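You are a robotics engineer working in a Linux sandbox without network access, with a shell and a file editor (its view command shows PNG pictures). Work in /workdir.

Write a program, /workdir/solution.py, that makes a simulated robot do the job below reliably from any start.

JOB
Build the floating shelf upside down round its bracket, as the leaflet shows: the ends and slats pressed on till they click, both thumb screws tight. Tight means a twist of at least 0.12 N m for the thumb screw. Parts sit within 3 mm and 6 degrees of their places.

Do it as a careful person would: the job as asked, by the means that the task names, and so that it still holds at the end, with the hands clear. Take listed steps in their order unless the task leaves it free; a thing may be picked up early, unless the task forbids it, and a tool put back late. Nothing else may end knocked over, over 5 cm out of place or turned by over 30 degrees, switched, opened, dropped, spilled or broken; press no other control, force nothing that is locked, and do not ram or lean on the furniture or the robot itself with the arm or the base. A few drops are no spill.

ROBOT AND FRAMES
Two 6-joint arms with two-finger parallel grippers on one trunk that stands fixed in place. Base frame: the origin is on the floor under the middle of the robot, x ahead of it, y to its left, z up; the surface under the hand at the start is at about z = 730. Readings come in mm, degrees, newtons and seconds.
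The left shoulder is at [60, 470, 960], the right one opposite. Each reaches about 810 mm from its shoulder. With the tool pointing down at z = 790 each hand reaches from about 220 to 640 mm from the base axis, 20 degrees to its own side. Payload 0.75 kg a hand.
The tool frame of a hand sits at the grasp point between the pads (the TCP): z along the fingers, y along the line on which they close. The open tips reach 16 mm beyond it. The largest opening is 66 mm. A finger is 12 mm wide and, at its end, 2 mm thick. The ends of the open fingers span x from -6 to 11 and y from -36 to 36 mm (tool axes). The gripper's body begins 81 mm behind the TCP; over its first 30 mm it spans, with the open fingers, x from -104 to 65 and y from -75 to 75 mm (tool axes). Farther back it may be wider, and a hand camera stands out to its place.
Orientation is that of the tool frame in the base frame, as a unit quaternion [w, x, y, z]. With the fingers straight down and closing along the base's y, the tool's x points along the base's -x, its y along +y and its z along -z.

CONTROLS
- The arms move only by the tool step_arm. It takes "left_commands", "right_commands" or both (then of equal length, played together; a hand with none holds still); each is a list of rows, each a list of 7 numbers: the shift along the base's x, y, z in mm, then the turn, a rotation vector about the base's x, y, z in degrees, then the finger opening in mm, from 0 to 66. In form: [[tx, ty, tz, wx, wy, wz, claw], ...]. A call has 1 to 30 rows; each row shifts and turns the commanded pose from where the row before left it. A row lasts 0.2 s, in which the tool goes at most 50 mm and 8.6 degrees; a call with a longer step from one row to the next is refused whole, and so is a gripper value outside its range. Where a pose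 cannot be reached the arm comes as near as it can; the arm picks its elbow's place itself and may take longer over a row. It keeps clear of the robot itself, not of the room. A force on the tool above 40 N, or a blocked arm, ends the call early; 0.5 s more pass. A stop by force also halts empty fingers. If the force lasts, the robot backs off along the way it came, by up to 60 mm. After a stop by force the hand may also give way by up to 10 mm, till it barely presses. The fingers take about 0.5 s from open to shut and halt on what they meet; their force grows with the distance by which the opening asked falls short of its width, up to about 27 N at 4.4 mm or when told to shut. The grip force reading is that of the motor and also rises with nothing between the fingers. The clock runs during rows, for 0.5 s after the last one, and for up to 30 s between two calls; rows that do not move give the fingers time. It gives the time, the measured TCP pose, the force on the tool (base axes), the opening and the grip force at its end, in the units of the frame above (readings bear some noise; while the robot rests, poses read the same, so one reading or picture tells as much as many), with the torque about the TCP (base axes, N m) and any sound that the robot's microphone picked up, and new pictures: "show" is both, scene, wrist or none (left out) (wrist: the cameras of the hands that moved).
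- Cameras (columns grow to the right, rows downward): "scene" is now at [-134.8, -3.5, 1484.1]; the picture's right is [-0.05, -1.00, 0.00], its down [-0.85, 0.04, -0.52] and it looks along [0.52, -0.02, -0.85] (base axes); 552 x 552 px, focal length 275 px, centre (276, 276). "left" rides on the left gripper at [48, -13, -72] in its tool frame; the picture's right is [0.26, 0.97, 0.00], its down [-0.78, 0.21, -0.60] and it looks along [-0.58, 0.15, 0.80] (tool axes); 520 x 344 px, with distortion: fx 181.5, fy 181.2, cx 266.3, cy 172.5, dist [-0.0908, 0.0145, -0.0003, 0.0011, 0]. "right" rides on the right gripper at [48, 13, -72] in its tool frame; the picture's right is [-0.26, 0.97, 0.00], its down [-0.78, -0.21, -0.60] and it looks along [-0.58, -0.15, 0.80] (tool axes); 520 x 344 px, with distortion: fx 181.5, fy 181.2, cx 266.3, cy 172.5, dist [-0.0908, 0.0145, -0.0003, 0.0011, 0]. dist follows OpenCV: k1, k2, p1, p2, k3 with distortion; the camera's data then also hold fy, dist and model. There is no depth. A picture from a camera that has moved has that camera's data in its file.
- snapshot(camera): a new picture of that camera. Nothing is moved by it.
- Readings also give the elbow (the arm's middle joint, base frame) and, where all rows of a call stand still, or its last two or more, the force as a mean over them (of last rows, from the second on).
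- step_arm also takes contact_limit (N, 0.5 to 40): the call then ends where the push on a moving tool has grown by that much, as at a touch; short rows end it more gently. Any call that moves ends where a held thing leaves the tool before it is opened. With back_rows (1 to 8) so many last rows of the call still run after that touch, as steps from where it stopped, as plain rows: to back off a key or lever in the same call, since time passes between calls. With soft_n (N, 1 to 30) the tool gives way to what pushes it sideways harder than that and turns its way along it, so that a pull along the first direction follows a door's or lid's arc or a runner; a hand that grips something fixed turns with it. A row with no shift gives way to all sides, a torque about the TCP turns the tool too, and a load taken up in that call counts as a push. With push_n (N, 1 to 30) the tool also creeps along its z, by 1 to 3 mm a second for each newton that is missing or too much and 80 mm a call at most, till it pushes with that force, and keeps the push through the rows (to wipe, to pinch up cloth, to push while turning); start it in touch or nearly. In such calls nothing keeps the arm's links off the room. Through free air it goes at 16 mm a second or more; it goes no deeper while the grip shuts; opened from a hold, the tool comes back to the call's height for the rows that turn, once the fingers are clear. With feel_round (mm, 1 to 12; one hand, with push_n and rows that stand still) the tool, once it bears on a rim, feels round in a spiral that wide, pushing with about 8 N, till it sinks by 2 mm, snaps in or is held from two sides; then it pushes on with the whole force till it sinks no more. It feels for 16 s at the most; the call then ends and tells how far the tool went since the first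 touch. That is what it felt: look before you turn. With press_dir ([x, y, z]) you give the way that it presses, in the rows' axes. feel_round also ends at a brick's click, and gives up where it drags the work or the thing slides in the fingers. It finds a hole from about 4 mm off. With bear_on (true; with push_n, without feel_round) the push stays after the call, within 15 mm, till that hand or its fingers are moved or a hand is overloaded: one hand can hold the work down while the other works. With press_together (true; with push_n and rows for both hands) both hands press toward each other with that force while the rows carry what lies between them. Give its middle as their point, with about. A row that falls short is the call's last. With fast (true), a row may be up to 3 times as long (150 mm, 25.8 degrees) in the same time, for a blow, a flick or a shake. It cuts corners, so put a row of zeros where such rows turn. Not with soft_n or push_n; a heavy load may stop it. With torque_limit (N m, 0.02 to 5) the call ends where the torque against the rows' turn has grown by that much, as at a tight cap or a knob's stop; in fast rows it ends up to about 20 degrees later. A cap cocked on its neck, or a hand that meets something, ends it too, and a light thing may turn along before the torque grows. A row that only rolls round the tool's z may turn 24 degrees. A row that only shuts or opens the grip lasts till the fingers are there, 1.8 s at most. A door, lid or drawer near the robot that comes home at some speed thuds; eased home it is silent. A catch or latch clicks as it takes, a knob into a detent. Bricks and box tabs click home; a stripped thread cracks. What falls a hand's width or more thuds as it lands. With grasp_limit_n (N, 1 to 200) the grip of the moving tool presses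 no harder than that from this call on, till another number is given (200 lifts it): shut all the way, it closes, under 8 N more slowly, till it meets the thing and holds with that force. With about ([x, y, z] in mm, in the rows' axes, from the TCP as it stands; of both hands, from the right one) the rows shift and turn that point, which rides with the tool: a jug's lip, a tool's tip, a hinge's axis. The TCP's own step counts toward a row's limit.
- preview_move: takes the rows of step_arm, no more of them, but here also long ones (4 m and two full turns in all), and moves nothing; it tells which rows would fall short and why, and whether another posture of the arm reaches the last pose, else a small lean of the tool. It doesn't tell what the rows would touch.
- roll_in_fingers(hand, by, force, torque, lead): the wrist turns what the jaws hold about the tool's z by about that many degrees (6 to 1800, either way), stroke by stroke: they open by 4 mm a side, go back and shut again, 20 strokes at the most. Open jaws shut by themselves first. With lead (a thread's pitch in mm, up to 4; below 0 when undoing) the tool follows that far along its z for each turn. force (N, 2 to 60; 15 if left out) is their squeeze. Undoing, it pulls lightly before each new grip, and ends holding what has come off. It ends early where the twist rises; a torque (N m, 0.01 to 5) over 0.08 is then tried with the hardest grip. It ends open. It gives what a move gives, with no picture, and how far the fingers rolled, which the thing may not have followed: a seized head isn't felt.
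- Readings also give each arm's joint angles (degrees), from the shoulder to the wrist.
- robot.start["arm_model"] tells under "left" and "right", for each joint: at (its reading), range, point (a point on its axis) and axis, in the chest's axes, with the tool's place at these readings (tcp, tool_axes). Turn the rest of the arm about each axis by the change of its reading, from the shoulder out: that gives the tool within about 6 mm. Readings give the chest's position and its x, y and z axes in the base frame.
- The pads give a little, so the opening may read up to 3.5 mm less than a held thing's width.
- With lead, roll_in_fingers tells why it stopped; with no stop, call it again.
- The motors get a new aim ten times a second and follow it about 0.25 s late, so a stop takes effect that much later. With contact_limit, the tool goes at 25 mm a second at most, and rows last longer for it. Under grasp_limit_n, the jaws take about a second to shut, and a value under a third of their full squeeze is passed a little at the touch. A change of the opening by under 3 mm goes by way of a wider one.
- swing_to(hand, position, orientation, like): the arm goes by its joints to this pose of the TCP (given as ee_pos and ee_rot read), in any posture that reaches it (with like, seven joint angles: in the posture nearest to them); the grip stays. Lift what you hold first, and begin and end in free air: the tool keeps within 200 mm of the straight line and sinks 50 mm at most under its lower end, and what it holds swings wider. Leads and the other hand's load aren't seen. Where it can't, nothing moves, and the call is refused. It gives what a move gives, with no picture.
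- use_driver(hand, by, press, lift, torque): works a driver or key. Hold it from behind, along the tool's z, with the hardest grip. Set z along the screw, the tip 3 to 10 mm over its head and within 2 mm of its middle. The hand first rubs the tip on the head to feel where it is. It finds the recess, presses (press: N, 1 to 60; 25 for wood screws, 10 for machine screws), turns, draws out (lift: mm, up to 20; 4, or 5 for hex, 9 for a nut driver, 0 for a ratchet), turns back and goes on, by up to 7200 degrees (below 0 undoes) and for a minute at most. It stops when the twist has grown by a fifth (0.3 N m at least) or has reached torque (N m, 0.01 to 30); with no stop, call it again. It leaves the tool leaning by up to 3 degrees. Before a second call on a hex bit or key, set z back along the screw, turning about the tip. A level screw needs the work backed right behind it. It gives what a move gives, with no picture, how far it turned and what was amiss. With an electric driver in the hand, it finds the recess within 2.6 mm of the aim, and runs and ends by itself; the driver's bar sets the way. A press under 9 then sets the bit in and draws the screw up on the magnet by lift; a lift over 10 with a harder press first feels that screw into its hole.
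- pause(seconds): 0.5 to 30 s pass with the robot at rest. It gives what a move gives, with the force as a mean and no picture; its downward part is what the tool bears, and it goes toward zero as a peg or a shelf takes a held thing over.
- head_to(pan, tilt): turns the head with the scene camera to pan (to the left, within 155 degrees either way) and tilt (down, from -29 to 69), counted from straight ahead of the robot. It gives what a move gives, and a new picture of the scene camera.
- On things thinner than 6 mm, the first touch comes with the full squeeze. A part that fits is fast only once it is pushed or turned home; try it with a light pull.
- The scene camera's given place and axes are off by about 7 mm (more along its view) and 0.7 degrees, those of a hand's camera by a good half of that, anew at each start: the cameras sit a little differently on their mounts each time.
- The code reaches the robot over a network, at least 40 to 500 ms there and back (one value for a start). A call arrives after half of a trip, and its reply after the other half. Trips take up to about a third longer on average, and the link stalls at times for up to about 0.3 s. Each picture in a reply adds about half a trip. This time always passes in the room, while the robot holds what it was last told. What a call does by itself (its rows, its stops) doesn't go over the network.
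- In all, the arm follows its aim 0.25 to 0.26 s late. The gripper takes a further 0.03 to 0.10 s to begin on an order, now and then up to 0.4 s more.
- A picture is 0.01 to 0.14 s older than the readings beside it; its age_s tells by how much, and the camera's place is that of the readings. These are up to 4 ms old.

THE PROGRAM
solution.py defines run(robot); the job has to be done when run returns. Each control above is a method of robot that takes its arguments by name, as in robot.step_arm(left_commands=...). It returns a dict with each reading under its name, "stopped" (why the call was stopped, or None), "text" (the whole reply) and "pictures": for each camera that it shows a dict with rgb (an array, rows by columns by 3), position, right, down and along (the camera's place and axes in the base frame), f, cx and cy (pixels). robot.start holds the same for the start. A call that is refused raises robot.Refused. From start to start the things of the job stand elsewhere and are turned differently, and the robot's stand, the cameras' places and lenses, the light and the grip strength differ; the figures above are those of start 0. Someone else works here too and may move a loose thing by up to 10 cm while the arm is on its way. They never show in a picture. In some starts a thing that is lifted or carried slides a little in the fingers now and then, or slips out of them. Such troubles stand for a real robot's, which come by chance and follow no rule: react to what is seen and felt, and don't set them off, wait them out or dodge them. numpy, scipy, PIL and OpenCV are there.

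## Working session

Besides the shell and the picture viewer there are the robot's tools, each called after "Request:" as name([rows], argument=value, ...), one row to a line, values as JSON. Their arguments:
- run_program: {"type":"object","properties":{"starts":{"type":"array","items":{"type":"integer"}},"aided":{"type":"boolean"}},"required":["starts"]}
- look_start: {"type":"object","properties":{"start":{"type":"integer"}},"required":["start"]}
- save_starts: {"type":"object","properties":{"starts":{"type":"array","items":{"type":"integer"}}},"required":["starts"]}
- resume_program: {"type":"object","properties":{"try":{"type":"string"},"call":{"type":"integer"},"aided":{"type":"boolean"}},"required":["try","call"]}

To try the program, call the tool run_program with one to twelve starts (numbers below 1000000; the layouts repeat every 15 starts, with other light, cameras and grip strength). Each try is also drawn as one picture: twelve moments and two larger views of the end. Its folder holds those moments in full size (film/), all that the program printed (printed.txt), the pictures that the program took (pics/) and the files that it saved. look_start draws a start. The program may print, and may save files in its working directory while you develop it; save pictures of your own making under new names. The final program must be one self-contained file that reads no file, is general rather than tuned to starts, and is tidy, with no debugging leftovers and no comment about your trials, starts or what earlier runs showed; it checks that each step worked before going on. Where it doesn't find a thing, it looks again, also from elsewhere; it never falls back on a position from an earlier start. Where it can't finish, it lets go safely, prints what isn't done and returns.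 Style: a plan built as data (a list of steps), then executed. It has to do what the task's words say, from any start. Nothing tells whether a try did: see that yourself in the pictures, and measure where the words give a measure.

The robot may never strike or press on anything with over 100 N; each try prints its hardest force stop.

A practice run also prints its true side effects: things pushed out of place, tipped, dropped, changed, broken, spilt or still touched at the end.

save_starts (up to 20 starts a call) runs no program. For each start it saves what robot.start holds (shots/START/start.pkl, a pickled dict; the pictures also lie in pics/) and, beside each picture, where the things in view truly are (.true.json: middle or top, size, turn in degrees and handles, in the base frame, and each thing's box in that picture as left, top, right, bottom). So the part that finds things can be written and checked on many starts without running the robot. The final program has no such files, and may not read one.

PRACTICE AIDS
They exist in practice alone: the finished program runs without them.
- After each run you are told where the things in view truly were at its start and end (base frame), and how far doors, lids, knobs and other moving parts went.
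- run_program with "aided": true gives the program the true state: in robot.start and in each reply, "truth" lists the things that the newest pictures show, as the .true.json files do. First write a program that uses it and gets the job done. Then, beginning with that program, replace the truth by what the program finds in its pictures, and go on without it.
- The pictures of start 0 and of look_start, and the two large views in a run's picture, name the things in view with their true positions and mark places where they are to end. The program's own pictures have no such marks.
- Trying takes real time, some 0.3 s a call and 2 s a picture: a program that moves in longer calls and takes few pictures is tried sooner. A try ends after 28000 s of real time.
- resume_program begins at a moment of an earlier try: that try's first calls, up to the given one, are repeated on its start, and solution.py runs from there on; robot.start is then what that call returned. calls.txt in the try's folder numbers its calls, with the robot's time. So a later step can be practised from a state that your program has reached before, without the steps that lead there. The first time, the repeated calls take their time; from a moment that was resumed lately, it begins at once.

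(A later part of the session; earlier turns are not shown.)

```bash
cd /workdir; sed -n '/stands/,$p' runs/032_start12/dev.txt | grep -v "  look" | cut -c1-200 | sed 's/np.float64//g; s/s([45][0-9]*,[-0-9]*,\(799\|80[01]\))y[-0-9]*t9[0-9]//'
```

```text
[539 c338] stands [0.04 0.07 -14.26 -0. 0.18 0.] s(470,83,789)y180t0
[549 c343] depth -14.51
[554 c345] centred [0.43 -0.45 24.56] j6 -160 w42.0 g0.1 s(470,83,789)y180t0 p(502,-27,763)y-90t0 [1.6, -2.6, 0.3] [0.16, 0.09, -0.01]
[561 c347] own [0.01 -1.14 22.53] j6 159 w22.1 g6.1 s(471,84,788)y-139t0 p(502,-26,763)y-91t0 [4.0, -2.3, -0.4] [0.08, 0.1, 0.04]
[566 c352] depth -14.26
[566 c352] centred [1.04 -0.45 21.77] j6 -159 w42.2 g0.1 s(471,84,788)y-139t0 p(502,-26,763)y-91t0 [4.5, -6.3, -0.4] [0.07, 0.18, -0.04]
[576 c354] own [0.94 -2.33 22.11] j6 159 w22.0 g6.7 s(471,86,788)y-97t0 p(502,-24,763)y-91t0 [-7.9, 8.5, 0.7] [-0.06, -0.14, 0.05]
[581 c358] depth -15.33
[581 c358] centred [0.63 0.65 21.76] j6 -160 w42.1 g0.1 s(471,86,787)y-98t0 p(502,-25,763)y-91t0 [3.5, -3.6, -0.4] [0.07, 0.09, 0.01]
[589 c360] own [0.09 0.12 22.79] j6 159 w21.7 g6.5 s(471,85,788)y-54t1 p(502,-25,764)y-90t1 [3.3, -2.3, -2.0] [0.11, 0.12, 0.03]
[595 c364] depth -15.99
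[595 c364] centred [-0.66 0.66 23.25] j6 -160 w41.8 g0.1 s(470,85,786)y-54t0 p(502,-25,763)y-91t0 [-3.6, 4.2, -0.9] [-0.18, -0.15, 0.03]
[603 c366] own [-0.83 -0.58 22.99] j6 159 w21.1 g6.2 s(470,86,785)y-11t0 p(501,-25,763)y-91t0 [-4.8, 3.3, 0.2] [0.06, 0.08, 0.0]
[608 c370] depth -17.37
[616 c375] centred [-0.5 0.1 21.11] j6 -160 w42.3 g0.1 s(470,86,785)y-11t0 p(501,-25,763)y-91t0 [5.7, -4.7, 0.2] [0.19, 0.13, 0.02]
[623 c377] own [-0.98 -0.41 21.78] j6 159 w21.7 g5.1 s(471,86,784)y36t0 p(501,-24,763)y-91t0 [7.2, -6.3, 4.2] [0.17, 0.22, 0.04]
[628 c381] depth -17.99
[628 c381] centred [1.22 -0.55 19.76] j6 -160 w42.3 g0.1 s(471,86,784)y35t0 p(501,-24,763)y-91t0 [4.7, -4.2, -0.9] [0.11, 0.15, 0.01]
[637 c383] own [-0.81 -0.16 24.13] j6 160 w20.6 g6.6 s(473,86,783)y86t0 p(503,-25,763)y-91t0 [-2.4, 0.9, 0.2] [0.15, 0.13, 0.0]
[642 c388] depth -19.00
[651 c393] centred [-2.97 0.72 23.06] j6 -160 w41.7 g0.1 s(473,86,783)y86t0 p(503,-25,763)y-91t0 [3.1, -2.2, 0.8] [0.1, 0.26, 0.04]
[656 c395]  >> step_arm stopped in row 14 (left hand): the held thing left the tool; the commanded pose is now the measured one stopped in row 14 (left hand): the held thing left the tool; the command
[656 c395] own [-5.83 -4.63 22.35] j6 79 w10.5 g0.3 s(471,81,783)y-56t0 p(501,-30,763)y-91t0 [-4.5, 5.3, 0.0] [-0.11, -0.13, -0.01]
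[661 c400] depth -18.52
[670 c405] centred [0.83 -1.39 17.39] j6 -159 w41.9 g0.1 s(475,79,783)y-57t0 p(504,-32,763)y-92t0 [1.7, -0.8, 0.1] [-0.07, 0.04, -0.01]
[674 c407]  >> step_arm stopped in row 6 (left hand): the held thing left the tool; the commanded pose is now the measured one stopped in row 6 (left hand): the held thing left the tool; the commanded
[674 c407] own [-3.13 -5.29 23.42] j6 -93 w12.9 g0.0 s(466,78,783)y-57t0 p(499,-32,763)y-90t0 [-4.0, 3.3, -0.1] [-0.1, -0.11, -0.03]
[676 c411] depth -18.49
[683 c414] centred [0. -0.1 19.76] j6 -162 w42.0 g0.0 s(475,71,783)y-59t0 p(504,-40,763)y-91t0 [-0.3, -0.1, 1.5] [0.1, 0.22, -0.03]
[687 c416]  >> step_arm stopped in row 4 (left hand): the held thing left the tool; the commanded pose is now the measured one stopped in row 4 (left hand): the held thing left the tool; the commanded
[687 c416] own [-3.94 -4.47 19.08] j6 -129 w10.5 g0.6 s(478,71,783)y-60t0 p(506,-41,763)y-92t0 [-7.8, 7.8, 0.2] [-0.13, -0.1, -0.01]
[690 c420] depth -17.38
[690 c420] centred [-0.05 -1.51 21.95] j6 -161 w41.5 g0.0 s(479,70,783)y-60t0 p(506,-41,763)y-92t0 [-7.8, 7.5, 0.8] [-0.14, -0.11, 0.03]
[695 c421] grip [1.19 -0.17 22.83] j6 -161 w0.0 g0.1 s(489,70,783)y-62t0 p(511,-42,763)y-95t0 [-2.8, 1.2, 1.0] [0.22, 0.14, -0.05]
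[697 c422]  tighten [0.71 -0.98 19.42] j6 -147 w0.0 g0.0 s(489,70,783)y-62t0 p(511,-42,763)y-95t0 [4.7, -4.7, 2.1] [0.19, 0.12, 0.01]
[699 c423]  tighten [0.61 -1.98 18.95] j6 -131 w0.0 g0.0 s(489,70,783)y-62t0 p(511,-42,763)y-95t0 [1.2, -1.2, 1.1] [0.14, 0.08, -0.03]
[701 c424]  tighten [1.22 -1.04 18.67] j6 -116 w0.0 g0.1 s(489,70,783)y-62t0 p(511,-42,763)y-95t0 [0.4, -1.8, 0.7] [0.15, 0.07, 0.04]
[702 c425] grip [1.31 -0.94 18.57] j6 -116 w0.0 g0.1 s(489,70,783)y-62t0 p(511,-42,763)y-95t0 [-0.8, 0.2, 0.3] [0.08, 0.03, 0.02]
[704 c426]  tighten [1.33 -0.13 19.21] j6 -101 w0.0 g0.0 s(489,70,783)y-62t0 p(511,-42,763)y-95t0 [-1.4, 0.3, 1.1] [0.1, 0.05, 0.02]
[706 c427]  tighten [1.72 0.38 21.19] j6 -86 w0.0 g0.1 s(489,70,783)y-62t0 p(511,-42,763)y-95t0 [-8.3, 6.3, 1.0] [-0.22, -0.16, 0.04]
[708 c428]  tighten [1.97 -0.11 20.88] j6 -70 w0.0 g0.0 s(489,70,783)y-62t0 p(511,-42,763)y-95t0 [2.0, -2.1, 2.0] [0.23, 0.14, 0.01]
[709 c429] grip [1.97 -0.21 20.68] j6 -70 w0.0 g0.1 s(489,70,783)y-62t0 p(511,-42,763)y-95t0 [1.8, -1.5, 1.7] [0.19, 0.13, 0.03]
[711 c430]  tighten [1.14 0.93 21.88] j6 -55 w0.0 g0.1 s(489,70,783)y-62t0 p(511,-42,763)y-95t0 [4.0, -3.5, 1.6] [0.13, 0.16, 0.01]
[713 c431]  tighten [1.87 0.35 22.22] j6 -40 w0.0 g0.0 s(489,70,783)y-62t0 p(511,-42,763)y-95t0 [2.6, -2.8, 1.6] [0.2, 0.1, 0.04]
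[715 c432]  tighten [1.14 1.08 24.16] j6 -25 w0.0 g0.0 s(489,70,783)y-62t0 p(511,-42,763)y-95t0 [-10.0, 7.9, 1.2] [-0.1, -0.18, 0.0]
[716 c433] grip [0.67 0.56 23.95] j6 -25 w0.0 g0.0 s(489,70,783)y-62t0 p(511,-42,763)y-95t0 [-5.5, 6.7, 0.8] [-0.02, 0.03, 0.02]
[718 c434]  tighten [0.95 -1.24 23.8] j6 -10 w0.0 g0.1 s(489,70,783)y-62t0 p(511,-42,763)y-95t0 [-10.6, 9.3, 0.1] [-0.14, -0.19, 0.03]
[720 c435]  tighten [-0.37 -0.53 24.23] j6 5 w0.0 g0.1 s(489,70,783)y-62t0 p(511,-42,763)y-95t0 [-10.9, 9.2, -0.2] [-0.17, -0.19, 0.05]
[722 c436]  tighten [-0.76 -0.96 23.95] j6 19 w0.0 g0.0 s(489,70,783)y-62t0 p(511,-42,763)y-95t0 [-4.5, 4.9, 0.3] [-0.11, -0.12, -0.03]
```

```bash
cd /workdir; ls; ls src dev; wc -l src/*.py dev/*.py
```

```text
dev
pics
runs
shots
solution.py
src
start0
dev:
base0.py
build.py
common.py
fing0.py
fing1.py
fing2.py
geo0.py
geo1.py
geo2.py
geo3.py
hooks.py
id0.py
id1.py
k_a.pkl
k_b.pkl
kin0.py
kin1.py
kin2.py
kin3.py
lib.py
mont.py
mounts.pkl
ov0.py
p004.pkl
show0.py
t.py
x1.py
x10.py
x11.py
x12.py
x13.py
x14.py
x15.py
x16.py
x17.py
x18.py
x2.py
x3.py
x4.py
x5.py
x6.py
x7.py
x8.py
x9.py

src:
a_math.py
b_shapes.py
c_parts.py
d_vision.py
e_kinematics.py
f_arm.py
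g_scene.py
h_planning.py
i_looking.py
j_handling.py
k_seating.py
   107 src/a_math.py
   122 src/b_shapes.py
    35 src/c_parts.py
   244 src/d_vision.py
    61 src/e_kinematics.py
   179 src/f_arm.py
   117 src/g_scene.py
   169 src/h_planning.py
    29 src/i_looking.py
   118 src/j_handling.py
   132 src/k_seating.py
    32 dev/base0.py
     5 dev/build.py
    29 dev/common.py
    16 dev/fing0.py
    19 dev/fing1.py
    38 dev/fing2.py
    24 dev/geo0.py
    11 dev/geo1.py
    12 dev/geo2.py
    15 dev/geo3.py
    52 dev/hooks.py
    17 dev/id0.py
    12 dev/id1.py
    15 dev/kin0.py
     9 dev/kin1.py
     8 dev/kin2.py
    46 dev/kin3.py
    83 dev/lib.py
    19 dev/mont.py
    23 dev/ov0.py
     4 dev/show0.py
    10 dev/t.py
    31 dev/x1.py
    50 dev/x10.py
    25 dev/x11.py
    29 dev/x12.py
    31 dev/x13.py
    27 dev/x14.py
    53 dev/x15.py
    26 dev/x16.py
    45 dev/x17.py
    20 dev/x18.py
    21 dev/x2.py
    15 dev/x3.py
    11 dev/x4.py
    11 dev/x5.py
    49 dev/x6.py
    16 dev/x7.py
    19 dev/x8.py
    39 dev/x9.py
  2330 total
```

```bash
cd /workdir; cat src/a_math.py src/b_shapes.py src/c_parts.py
```

```text
"""Builds the floating shelf upside down round its bracket.

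Lengths are in mm and angles in degrees. A pose is a 4 x 4 matrix. Things are found by
fitting edge models to the pictures, and the same fits correct the arms' readings.
"""
import itertools
import re

import cv2
import numpy as np
from scipy.linalg import block_diag
from scipy.spatial import ConvexHull
from scipy.spatial.transform import Rotation

# ---------------------------------------------------------------- poses

X, Y, Z = np.eye(3)


def pose(rotation=None, place=(0, 0, 0)):
    result = np.eye(4)
    result[:3, 3] = place
    if rotation is not None:
        result[:3, :3] = rotation
    return result


def shift(x=0.0, y=0.0, z=0.0):
    return pose(None, (x, y, z))


def rotation_of(vector):
    """The rotation matrix of a rotation vector."""
    x, y, z = np.radians(vector)
    angle = np.sqrt(x * x + y * y + z * z) + 1e-12
    k = np.array([[0, -z, y], [z, 0, -x], [-y, x, 0]]) / angle
    return np.eye(3) + np.sin(angle) * k + (1 - np.cos(angle)) * k @ k


def vector_of(matrix):
    return Rotation.from_matrix(matrix[:3, :3]).as_rotvec(degrees=True)


def turn(axis, angle):
    return pose(rotation_of(axis * angle))


def inverse(a):
    return pose(a[:3, :3].T, -a[:3, :3].T @ a[:3, 3])


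def carry(a, points):
    return np.asarray(points, float) @ a[:3, :3].T + a[:3, 3]


def twist(step):
    return pose(rotation_of(step[3:]), step[:3])


def gap(a, b):
    """The shift and turn, in a's own axes, that lead from pose a to pose b."""
    step = inverse(a) @ b
    return np.r_[step[:3, 3], vector_of(step)]


def moved(a, step):
    """Pose a shifted along the base's axes."""
    return pose(None, step) @ a


def norm(v):
    return np.linalg.norm(v, axis=-1)


def unit(v):
    return v / (norm(v)[..., None] + 1e-12)


def heading(a):
    return np.degrees(np.arctan2(a[1, 0], a[0, 0]))


def between(a, b, share):
    """The pose at that share of the straight way from a to b."""
    return a @ twist(gap(a, b) * share)


def squared(matrix):
    """The rotation nearest to a matrix."""
    u, _, v = np.linalg.svd(matrix)
    return u @ v


class Link:
    """A pose that a fit may change. A chain of links places a thing or a camera."""

    def __init__(self, value):
        self.value = np.array(value, float)


def end_of(chain):
    result = np.eye(4)
    for link in chain:
        result = result @ link.value
    return result


# ---------------------------------------------------------------- shapes

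EDGE_STEP = 2.0


def corners(box):
    return np.array(list(itertools.product(box[0:2], box[2:4], box[4:6])), float)


def ring(x, y, z, radius, count=16):
    angles = np.arange(count) * 2 * np.pi / count
    return np.c_[x + radius * np.cos(angles), y + radius * np.sin(angles), np.full(count, z)]


def outline(points):
    return list(zip(points, np.roll(points, -1, 0)))


def carve(boxes, cuts):
    """The edges and the filled cells of a union of boxes less some other boxes."""
    every = np.array(list(boxes) + list(cuts), float)
    ticks = [np.unique(every[:, 2 * k:2 * k + 2]) for k in range(3)]
    middles = np.stack(np.meshgrid(*[(t[1:] + t[:-1]) / 2 for t in ticks], indexing="ij"), -1)
    inside = [((middles > box[::2]) & (middles < box[1::2])).all(-1) for box in every]
    filled = np.any(inside[:len(boxes)], 0) & ~np.any(inside[len(boxes):], 0)
    edges = []
    for k in range(3):
        u, v = [axis for axis in range(3) if axis != k]
        cells = np.pad(np.moveaxis(filled, k, 2), 1).astype(int)
        creased = (cells[1:, 1:] + cells[:-1, 1:] + cells[1:, :-1] + cells[:-1, :-1]) % 2
        changes = np.diff(creased, axis=2)
        for (i, j, first), (_, _, last) in zip(np.argwhere(changes > 0), np.argwhere(changes < 0)):
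            ends = np.zeros((2, 3))
            ends[:, u], ends[:, v], ends[:, k] = ticks[u][i], ticks[v][j], ticks[k][[first, last]]
            edges.append(ends)
    solids, left = [], filled.copy()
    while left.any():
        low = np.argwhere(left)[0]
        high = low + 1
        for k in range(3):
            while high[k] < filled.shape[k]:
                wider = high + np.eye(3, dtype=int)[k]
                if not filled[tuple(map(slice, low, wider))].all():
                    break
                high = wider
        left[tuple(map(slice, low, high))] = False
        solids.append([ticks[k][i] for k in range(3) for i in (low[k], high[k])])
    return edges, solids


class Shape:
    """Edges to look for, and convex solids that hide edges and stand in the way.

    Boxes and cuts are (x0, x1, y0, y1, z0, z1), pins (x, y, radius, z0, z1), holes
    (x, y, z, radius), lines pairs of points and hulls lists of points.
    """

    def __init__(self, boxes=(), cuts=(), pins=(), holes=(), lines=(), hulls=()):
        edges, cells = carve(boxes, cuts) if boxes else ([], [])
        edges += list(lines)
        hulls = [np.array(hull, float) for hull in hulls] + [corners(cell) for cell in cells]
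        for x, y, radius, low, high in pins:
            hulls.append(np.r_[ring(x, y, low, radius), ring(x, y, high, radius)])
            edges += outline(ring(x, y, low, radius)) + outline(ring(x, y, high, radius))
        for hole in holes:
            edges += outline(ring(*hole, 12))
        self.pins, self.edges, self.hulls = pins, np.array(edges, float).reshape(-1, 2, 3), hulls
        self.points, self.steps, self.owners = self.sample(self.edges)
        self.corners = np.concatenate(hulls)
        self.low, self.high = self.corners.min(0), self.corners.max(0)
        faces = [np.unique(ConvexHull(hull).equations.round(6), axis=0) for hull in hulls]
        most = max(map(len, faces))
        self.planes = np.array([np.resize(face, (most, 4)) for face in faces], np.float32)

    @staticmethod
    def sample(edges):
        spans = edges[:, 1] - edges[:, 0]
        counts = np.maximum(1, np.round(norm(spans) / EDGE_STEP)).astype(int)
        which = np.repeat(np.arange(len(edges)), counts)
        place = np.arange(counts.sum()) - np.repeat(np.cumsum(counts) - counts, counts) + 0.5
        steps = (spans / counts[:, None])[which]
        return edges[which, 0] + steps * place[:, None], steps, which

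    def marks(self, eye):
        """Points on the edges and on the pins' outlines as seen from eye, their steps and their edges."""
        if not self.pins:
            return self.points, self.steps, self.owners
        sides = []
        for x, y, radius, low, high in self.pins:
            away = eye[:2] - (x, y)
            spread = np.arccos(min(1.0, radius / (norm(away) + 1e-9)))
            for angle in np.arctan2(away[1], away[0]) + np.array([spread, -spread]):
                u, v = x + radius * np.cos(angle), y + radius * np.sin(angle)
                sides.append([(u, v, low), (u, v, high)])
        points, steps, owners = self.sample(np.array(sides))
        return np.r_[self.points, points], np.r_[self.steps, steps], np.r_[self.owners, owners + len(self.edges)]

    def hides(self, eye, points, grow=-0.1):
        """Whether the shape lies between the eye and each of the points."""
        rays = points - eye + 1e-9
        first, second = (self.low - 2 - eye) / rays, (self.high + 2 - eye) / rays
        result = (np.minimum(first, second).max(1).clip(0) < np.maximum(first, second).min(1).clip(None, 1))
        if result.any():
            normals = self.planes[..., :3]
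            start = normals @ eye.astype(np.float32) + self.planes[..., 3] - grow
            rate = np.tensordot(rays[result].astype(np.float32), normals, (1, 2))
            crossing = -start / np.where(rate == 0, 1e-9, rate)
            enter = np.where(rate < 0, crossing, 0).max(2).clip(0)
            leave = np.where(rate >= 0, crossing, 1).min(2).clip(None, 1)
            result[result] = (enter < leave).any(1)
        return result

    def clearance(self, points):
        """A lower bound of each point's distance from the shape, below zero inside it."""
        result = np.maximum(self.low - points, points - self.high).max(1)
        near = result < 25
        if near.any():
            heights = np.tensordot(points[near].astype(np.float32), self.planes[..., :3], (1, 2))
            result[near] = (heights + self.planes[..., 3]).max(2).min(1)
        return result


# ---------------------------------------------------------------- the parts
# Each part's origin is the middle of its foot, with x along its length and z up. The panel,
# the bracket and the board have y along their length and x away from the robot.

TABLE_Z, BOARD_Z = 730.0, 739.0
GROOVES, DOWELS, ARMS = (-60, 0, 60), (-163, 163), (-110, 110)

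FITTINGS = [(128, 160, 265, 385, 0, 24), (-82, -72, -130, 130, 0, 8.5), (-115, -105, -388, -198, 0, 12),
            (105, 115, -388, -198, 0, 12)]
BOARD = Shape([(-175, 175, -400, 400, -9, 0), *FITTINGS], holes=[(144, 295, 24, 3.5), (144, 355, 24, 3.5)])
PANEL = Shape([(-60, 60, -170, 170, 0, 10), (52, 60, -170, 170, 10, 48)],
              [(-52.4, 44.4, y - 6.35, y + 6.35, 5, 11) for y in GROOVES],
              pins=[(x, y, 3, 10, 16) for x in (-39, 31) for y in DOWELS])
RIB = Shape([(-48, 48, -6, 6, 0, 37)], [(-6.5, 6.5, -7, 7, 21, 38)])
SPAR = Shape([(-150, 150, -6, 6, 0, 32)], [(x - 6.6, x + 6.6, -7, 7, -1, 17.7) for x in GROOVES]
             + [(x - 8.4, x + 8.4, -7, 7, 8.2, 25) for x in ARMS])
END = Shape([(-55.6, 55.6, -7, 7, 0, 32)], pins=[(x, 0, 3, 32, 36.5) for x in (-28, 28)])
BRACKET = Shape([(-50, -46, -152, 152, 0, 31)] + [(-46, 50, y - 7.5, y + 7.5, 8.5, 23.5) for y in ARMS],
                holes=[(-23.5, y, 23.5, 4.2) for y in ARMS])
SLAT = Shape([(-170, 170, -27.5, 27.5, 0, 6)], holes=[(x, 0, 6, 3.3) for x in DOWELS])
DRILLED = Shape([(-170, 170, -27.5, 27.5, 0, 6)],
                holes=[(x, 0, 6, 3.3) for x in DOWELS] + [(x, 0, 6, r) for x in ARMS for r in (3, 6.5)])
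SCREW = Shape(pins=[(0, 0, 2.5, 0, 20), (0, 0, 11.2, 20, 31)])

# A finger's own axes are the tool's x, the tool's z, and outward from its pad.
FINGER = Shape(
    lines=[((-1.25, 16.35, 0), (-23.57, -45.66, 6.22)), ((-1.25, 16.0, 0.07), (8.3, 16.38, 0)),
           ((8.38, 16.64, 1.87), (17.84, -29.73, 22.06))],
    hulls=[[(-1.2, 16, 0.1), (8.2, 16, 0.1), (-1.2, 16, 1.8), (8.2, 16, 1.8), (-26, -53, 7), (-26, -53, 16),
            (15, -38, 5.5), (20, -42, 26), (-12, -57, 27), (15, -57, 7)],
           np.r_[ring(21, -50, 7, 7.5, 8), ring(21, -50, 26, 7.5, 8)], corners((-16, 19.5, -82, -56, 7, 27))])


def finger_pose(side, opening):
    return pose(np.array([[1, 0, 0], [0, 0, side], [0, 1, 0]]), (0, side * opening / 2, 0))
```

```bash
cd /workdir; cat src/d_vision.py src/e_kinematics.py
```

```text
# ---------------------------------------------------------------- fitting edge models to pictures

MARK_SPACING = 4.0
EDGE_WORTH = 24.0


class Body:
    """A shape at the end of a chain of links."""

    def __init__(self, shape, chain, grow=-0.1):
        self.shape, self.chain, self.grow = shape, tuple(chain), grow

    @property
    def pose(self):
        return end_of(self.chain)


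class View:
    """A picture, the chain of links that places its camera, and the bodies that it may show."""

    def __init__(self, picture, chain, bodies):
        self.rgb, self.chain, self.bodies = picture["rgb"], tuple(chain), list(bodies)
        self.focal = np.array([picture["f"], picture.get("fy", picture["f"])])
        self.centre = np.array([picture["cx"], picture["cy"]]) - 0.5
        self.dist = np.array(picture.get("dist", np.zeros(5)), float)
        self.size = np.array(self.rgb.shape[1::-1])
        self._slopes = None

    @property
    def pose(self):
        return end_of(self.chain)

    @property
    def slopes(self):
        """Colour gradients along x and y, and the brightness against which they count."""
        if self._slopes is None:
            image = cv2.GaussianBlur(self.rgb.astype(np.float32), (0, 0), 0.6)
            scale = 1 / (cv2.GaussianBlur(image.mean(2), (0, 0), 3) + 40)
            self._slopes = (cv2.Scharr(image, -1, 1, 0) / 32, cv2.Scharr(image, -1, 0, 1) / 32, scale)
        return self._slopes

    def project(self, local):
        """The pixels of points given in the camera's frame."""
        depth = np.maximum(local[..., 2], 1.0)
        x, y = local[..., 0] / depth, local[..., 1] / depth
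        k1, k2, p1, p2, k3 = self.dist
        r2 = np.minimum(x * x + y * y, 6)
        gain = 1 + r2 * (k1 + r2 * (k2 + r2 * k3))
        return np.stack([x * gain + 2 * p1 * x * y + p2 * (r2 + 2 * x * x),
                         y * gain + p1 * (r2 + 2 * y * y) + 2 * p2 * x * y], -1) * self.focal + self.centre

    def pixels(self, points):
        return self.project(carry(inverse(self.pose), points))

    def rays(self, pixels):
        """The directions, in the base frame, in which these pixels look."""
        matrix = np.array([[self.focal[0], 0, self.centre[0]], [0, self.focal[1], self.centre[1]], [0, 0, 1]])
        flat = cv2.undistortPoints(np.array(pixels, float).reshape(-1, 1, 2), matrix, self.dist)[:, 0]
        return unit(np.c_[flat, np.ones(len(flat))]) @ self.pose[:3, :3].T

    def sees(self, points, own=None, border=3):
        """Whether each point is in the picture with no body in front of it."""
        camera = self.pose
        local = carry(inverse(camera), points)
        pixels = self.project(local)
        seen = (local[:, 2] > 12) & (pixels > border).all(1) & (pixels < self.size - 1 - border).all(1)
        for body in self.bodies:
            if seen.any():
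                back = inverse(body.pose)
                grow = -0.1 if body is own else body.grow
                seen[seen] = ~body.shape.hides(carry(back, camera[:3, 3]), carry(back, points[seen]), grow)
        return seen

    def profiles(self, pixels, normals, reach):
        """How strongly an edge runs across each normal, at each pixel's distance along it."""
        along_x, along_y, scale = self.slopes
        offsets = np.arange(-reach, reach + 1, dtype=np.float32)
        line = (pixels[:, None] + normals[:, None] * offsets[:, None]).astype(np.float32)
        tangent = (normals[:, None, ::-1] * (-1, 1)).astype(np.float32)
        grids = [line + tangent * side for side in (-1.5, 0, 1.5)]
        gx = sum(cv2.remap(along_x, grid, None, cv2.INTER_LINEAR) for grid in grids) / 3
        gy = sum(cv2.remap(along_y, grid, None, cv2.INTER_LINEAR) for grid in grids) / 3
        nx, ny = normals[:, None, :1], normals[:, None, 1:]
        across, along = norm(gx * nx + gy * ny), norm(gy * nx - gx * ny)
        return np.maximum(across - 0.7 * along, 0), cv2.remap(scale, line, None, cv2.INTER_LINEAR)


class Marks:
    """The points on a body's edges that a view should show, and the edges found near them."""

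    def __init__(self, view, body, reach, spacing=MARK_SPACING):
        self.view, self.body = view, body
        place, camera = body.pose, view.pose
        points, steps, owners = body.shape.marks(carry(inverse(place), camera[:3, 3]))
        relative = inverse(camera) @ place
        ends = [view.project(carry(relative, points + steps * side)) for side in (-0.5, 0.5)]
        run = ends[1] - ends[0]
        keep = np.diff(np.floor(np.cumsum(np.minimum(norm(run), spacing)) / spacing + 1e-6), prepend=0) > 0
        keep[keep] = view.sees(carry(place, points[keep]), body)
        self.points, self.count, self.reach = points[keep], int(keep.sum()), reach
        if not self.count:
            return
        # The marks of one edge err together, so a long edge counts for little more than a short one.
        self.weights = 1 / (1 + np.bincount(owners[keep])[owners[keep]] * spacing / EDGE_WORTH)
        self.pixels = view.project(carry(relative, self.points))
        self.normals = unit(run[keep][:, ::-1] * (-1, 1))
        power, scale = view.profiles(self.pixels, self.normals, reach + 1)
        before, middle, after = power[:, :-2], power[:, 1:-1], power[:, 2:]
        peak = (middle > before) & (middle >= after)
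        self.offsets = np.arange(-reach, reach + 1) + peak * (after - before) / (
            2 * np.maximum(2 * middle - before - after, 1e-6))
        contrast = (middle * scale[:, 1:-1]) ** 2
        self.strength = peak * contrast / (contrast + 0.045 ** 2)

    def linearise(self, columns):
        """Each mark's shift along its normal so far, and its rate for each free link."""
        camera = self.view.pose
        world = carry(self.body.pose, self.points)
        local = carry(inverse(camera), world)
        here = self.view.project(local)
        slope = np.stack([((self.view.project(local + 0.01 * axis) - here) * self.normals).sum(1)
                          for axis in (X, Y, Z)], 1) * 100 @ camera[:3, :3].T
        rates = np.zeros((self.count, 6 * len(columns)))
        for chain, sign in ((self.body.chain, 1), (self.view.chain, -1)):
            frame = np.eye(4)
            for link in chain:
                frame = frame @ link.value
                if link in columns:
                    pull = slope @ frame[:3, :3]
                    lever = np.radians(np.cross(carry(inverse(frame), world), pull))
                    rates[:, 6 * columns[link]:6 * columns[link] + 6] += sign * np.c_[pull, lever]
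        return ((here - self.pixels) * self.normals).sum(1), rates

    def match(self, position, blur):
        """The miss to the likeliest edge for each mark, and the trust in it."""
        misses = self.offsets - position[:, None]
        weights = self.strength * np.exp(-0.5 * (misses / blur) ** 2)
        rows, best = np.arange(self.count), weights.argmax(1)
        return misses[rows, best], weights[rows, best] / (weights.sum(1) + 0.3)


def gather(views, bodies, reach, spacing=MARK_SPACING):
    found = [Marks(view, body, reach, spacing) for view in views for body in view.bodies
             if bodies is None or body in bodies]
    return [marks for marks in found if marks.count]


def agreement(views, body):
    """The share of a body's visible edge marks that lie on edges, and their number."""
    found = gather(views, [body], 2)
    hits = sum((marks.strength * np.exp(-0.5 * (marks.offsets / 1.2) ** 4)).max(1) @ marks.weights for marks in found)
    return hits / (sum(marks.weights.sum() for marks in found) + 1e-9), sum(marks.count for marks in found)


def as_matrix(spread):
    """A spread is six standard deviations, or a matrix whose columns are the likely steps."""
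    spread = np.array(spread, float)
    return spread if spread.ndim == 2 else np.diag(spread)[:, spread > 0]


def seen_from(frame, spread):
    """A spread that is given in the axes of a frame, in those of the frame's parent."""
    axes = frame[:3, :3]
    lever = np.radians(np.cross(frame[:3, 3], axes.T).T)
    return np.block([[axes, lever], [np.zeros((3, 3)), axes]]) @ as_matrix(spread)


class Fit:
    """Moves the links of spreads (link: its spread) to where the bodies' edges fit the views."""

    def __init__(self, views, bodies, spreads):
        self.views, self.bodies = views, bodies
        self.columns = {link: k for k, link in enumerate(spreads)}
        self.priors = {link: link.value for link in spreads}
        self.scale = block_diag(*map(as_matrix, spreads.values()))
        self.guess = np.zeros(self.scale.shape[1])
        self.covariance = np.eye(len(self.guess))

    def adopt(self, guess):
        self.guess = guess
        for link, step in zip(self.columns, (self.scale @ guess).reshape(-1, 6)):
            link.value = self.priors[link] @ twist(step)

    def undo(self):
        self.adopt(np.zeros(len(self.guess)))

    def doubt(self, link):
        """The covariance that is left for a link."""
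        scale = self.scale[6 * self.columns[link]:][:6]
        return scale @ self.covariance @ scale.T

    def seek(self, links=None, bodies=None, rounds=7, tries=1200):
        """A random search that narrows down from round to round, for some links by some bodies."""
        bodies = bodies or self.bodies
        found = gather(self.views, bodies, 1, 6)
        if not found:
            return self
        chosen = np.repeat([link in (links or self.columns) for link in self.columns], 6)
        chosen = np.eye(len(self.guess))[:, self.scale[chosen].any(0)]
        rates = np.concatenate([marks.linearise(self.columns)[1] for marks in found]) @ self.scale @ chosen
        reach = int(np.clip(3 * np.percentile(norm(rates), 80), 4, 45))
        peaks = np.zeros((len(rates), 4 * reach + 5), np.float32)
        row = 0
        for marks in gather(self.views, bodies, reach, 6):
            cells = np.round(2 * (marks.offsets + reach + 1)).astype(int)
            np.add.at(peaks, (row + np.arange(marks.count)[:, None], cells), marks.strength)
            row += marks.count
        keep = np.unique(np.linspace(0, len(rates) - 1, 500).astype(int))
        rates, peaks = rates[keep].astype(np.float32), peaks[keep]
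        weights = np.concatenate([marks.weights for marks in found]).astype(np.float32)
        total, weights = weights.sum(), weights[keep] / weights[keep].sum()
        starts, free = np.arange(len(peaks)) * peaks.shape[1], chosen.shape[1]
        random = np.random.default_rng(0)
        guesses = np.r_[np.zeros((1, free)), random.normal(size=(3 * tries, free)) * 1.2]
        for blur in np.geomspace(max(reach / 9, 1.2), 0.9, rounds):
            kernel = cv2.getGaussianKernel(2 * int(6 * blur) + 1, 2 * blur).astype(np.float32)
            field = cv2.filter2D(peaks, -1, kernel.T / kernel.max(), borderType=cv2.BORDER_CONSTANT)
            field = field / (1 + 0.5 * field)
            field -= 0.6 * cv2.blur(field, (int(16 * blur) | 1, 1))
            cells = (2 * (guesses.astype(np.float32) @ rates.T + reach + 1) + 0.5).astype(int)
            scores = field.ravel()[cells.clip(0, peaks.shape[1] - 1) + starts] @ weights
            elite = guesses[np.argsort(((guesses + self.guess @ chosen) ** 2).sum(1) / (3 * total) - scores)[:tries // 20]]
            spread = np.linalg.inv(rates.T * weights @ rates / (0.6 * blur) ** 2 + 4 * np.eye(free))
            steps = random.normal(size=(tries, free)) @ np.linalg.cholesky(spread).T
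            guesses = np.r_[elite, elite[(random.random(tries) ** 2 * len(elite)).astype(int)] + steps]
        self.adopt(self.guess + chosen @ elite[0])
        return self

    def refine(self, blurs=(1.3, 0.8)):
        """Least squares on the edges nearest the marks."""
        for blur in blurs:
            found = gather(self.views, self.bodies, int(2.5 * blur + 1.5))
            for _ in range(3):
                normal, pull = np.eye(len(self.guess)), -self.guess
                for marks in found:
                    position, rates = marks.linearise(self.columns)
                    rates = rates @ self.scale
                    miss, trust = marks.match(position, blur)
                    trust = 2 * trust * marks.weights / max(blur, 0.8) ** 2
                    normal += rates.T @ (rates * trust[:, None])
                    pull += rates.T @ (miss * trust)
                self.adopt(self.guess + np.linalg.solve(normal, pull))
        self.covariance = np.linalg.inv(normal)
        return self
# ---------------------------------------------------------------- the arms' geometry

SIDES = {"left": 1, "right": -1}
UPPER_ARM, FOREARM, HAND = np.array([59.7, 0, 300.0]), 300.0, 199.7
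EASY_LOW, EASY_HIGH = np.array([-120, -60, 33, -150, 14, -165]), np.array([120, 66, 160, 150, 119, 165])
DOWN = pose(np.diag([-1.0, 1, -1]))


def shoulder(hand):
    return np.array([60.0, 470.0 * SIDES[hand], 960.0])


def skeleton(hand, joints):
    """A point on each joint's axis, those axes, and the tool's pose."""
    axes, frames, frame = [], [], np.eye(3)
    for axis, angle in zip((Z, Y, Y, Z, Y, Z), joints):
        frame = frame @ rotation_of(axis * angle)
        axes.append(frame @ axis)
        frames.append(frame)
    base = shoulder(hand)
    elbow = base + frames[1] @ UPPER_ARM
    wrist = elbow + frames[2][:, 2] * FOREARM
    return np.array([base, base, elbow, wrist, wrist, wrist]), np.array(axes), pose(frame, wrist + frame[:, 2] * HAND)


def forward(hand, joints):
    return skeleton(hand, joints)[2]


def solve(hand, tool, near=None):
    """The joint angles for a tool pose or a stack of them, NaN where it is out of reach.

    With near, they are in the posture that is nearest to those angles.
    """
    wrist = tool[..., :3, 3] - tool[..., :3, 2] * HAND - shoulder(hand)
    span, upper = norm(wrist), norm(UPPER_ARM)
    span = np.where((span > 50) & (span < upper + FOREARM), span, np.nan)
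    waist = np.arctan2(wrist[..., 1], wrist[..., 0])
    slope = np.arctan2(norm(wrist[..., :2]), wrist[..., 2])
    first = slope - np.arccos((upper ** 2 + span ** 2 - FOREARM ** 2) / (2 * upper * span))
    second = slope + np.arccos((FOREARM ** 2 + span ** 2 - upper ** 2) / (2 * FOREARM * span))
    first = first - np.arctan2(UPPER_ARM[0], UPPER_ARM[2])
    across = np.stack([-np.sin(waist), np.cos(waist), 0 * waist], -1)
    along = np.stack([np.sin(second) * np.cos(waist), np.sin(second) * np.sin(waist), np.cos(second)], -1)
    rest = np.stack([np.cross(across, along), across, along], -2) @ tool[..., :3, :3]
    joints = np.degrees(np.stack([waist, first, second - first, np.arctan2(rest[..., 1, 2], rest[..., 0, 2]),
                                  np.arccos(rest[..., 2, 2].clip(-1, 1)),
                                  np.arctan2(rest[..., 2, 1], -rest[..., 2, 0])], -1))
    if near is None:
        return joints
    both = np.array([joints, joints * (1, 1, 1, 1, -1, 1) + (0, 0, 0, 180, 0, 180)])
    both = near + (both - near + 180) % 360 - 180
    return both[norm(both - near).argmin()]


def jacobian(hand, joints):
    """The tool's shift and turn, along the base's axes, for one degree of each joint."""
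    points, axes, tool = skeleton(hand, joints)
    return np.r_[np.radians(np.cross(axes, tool[:3, 3] - points)).T, axes.T]
```

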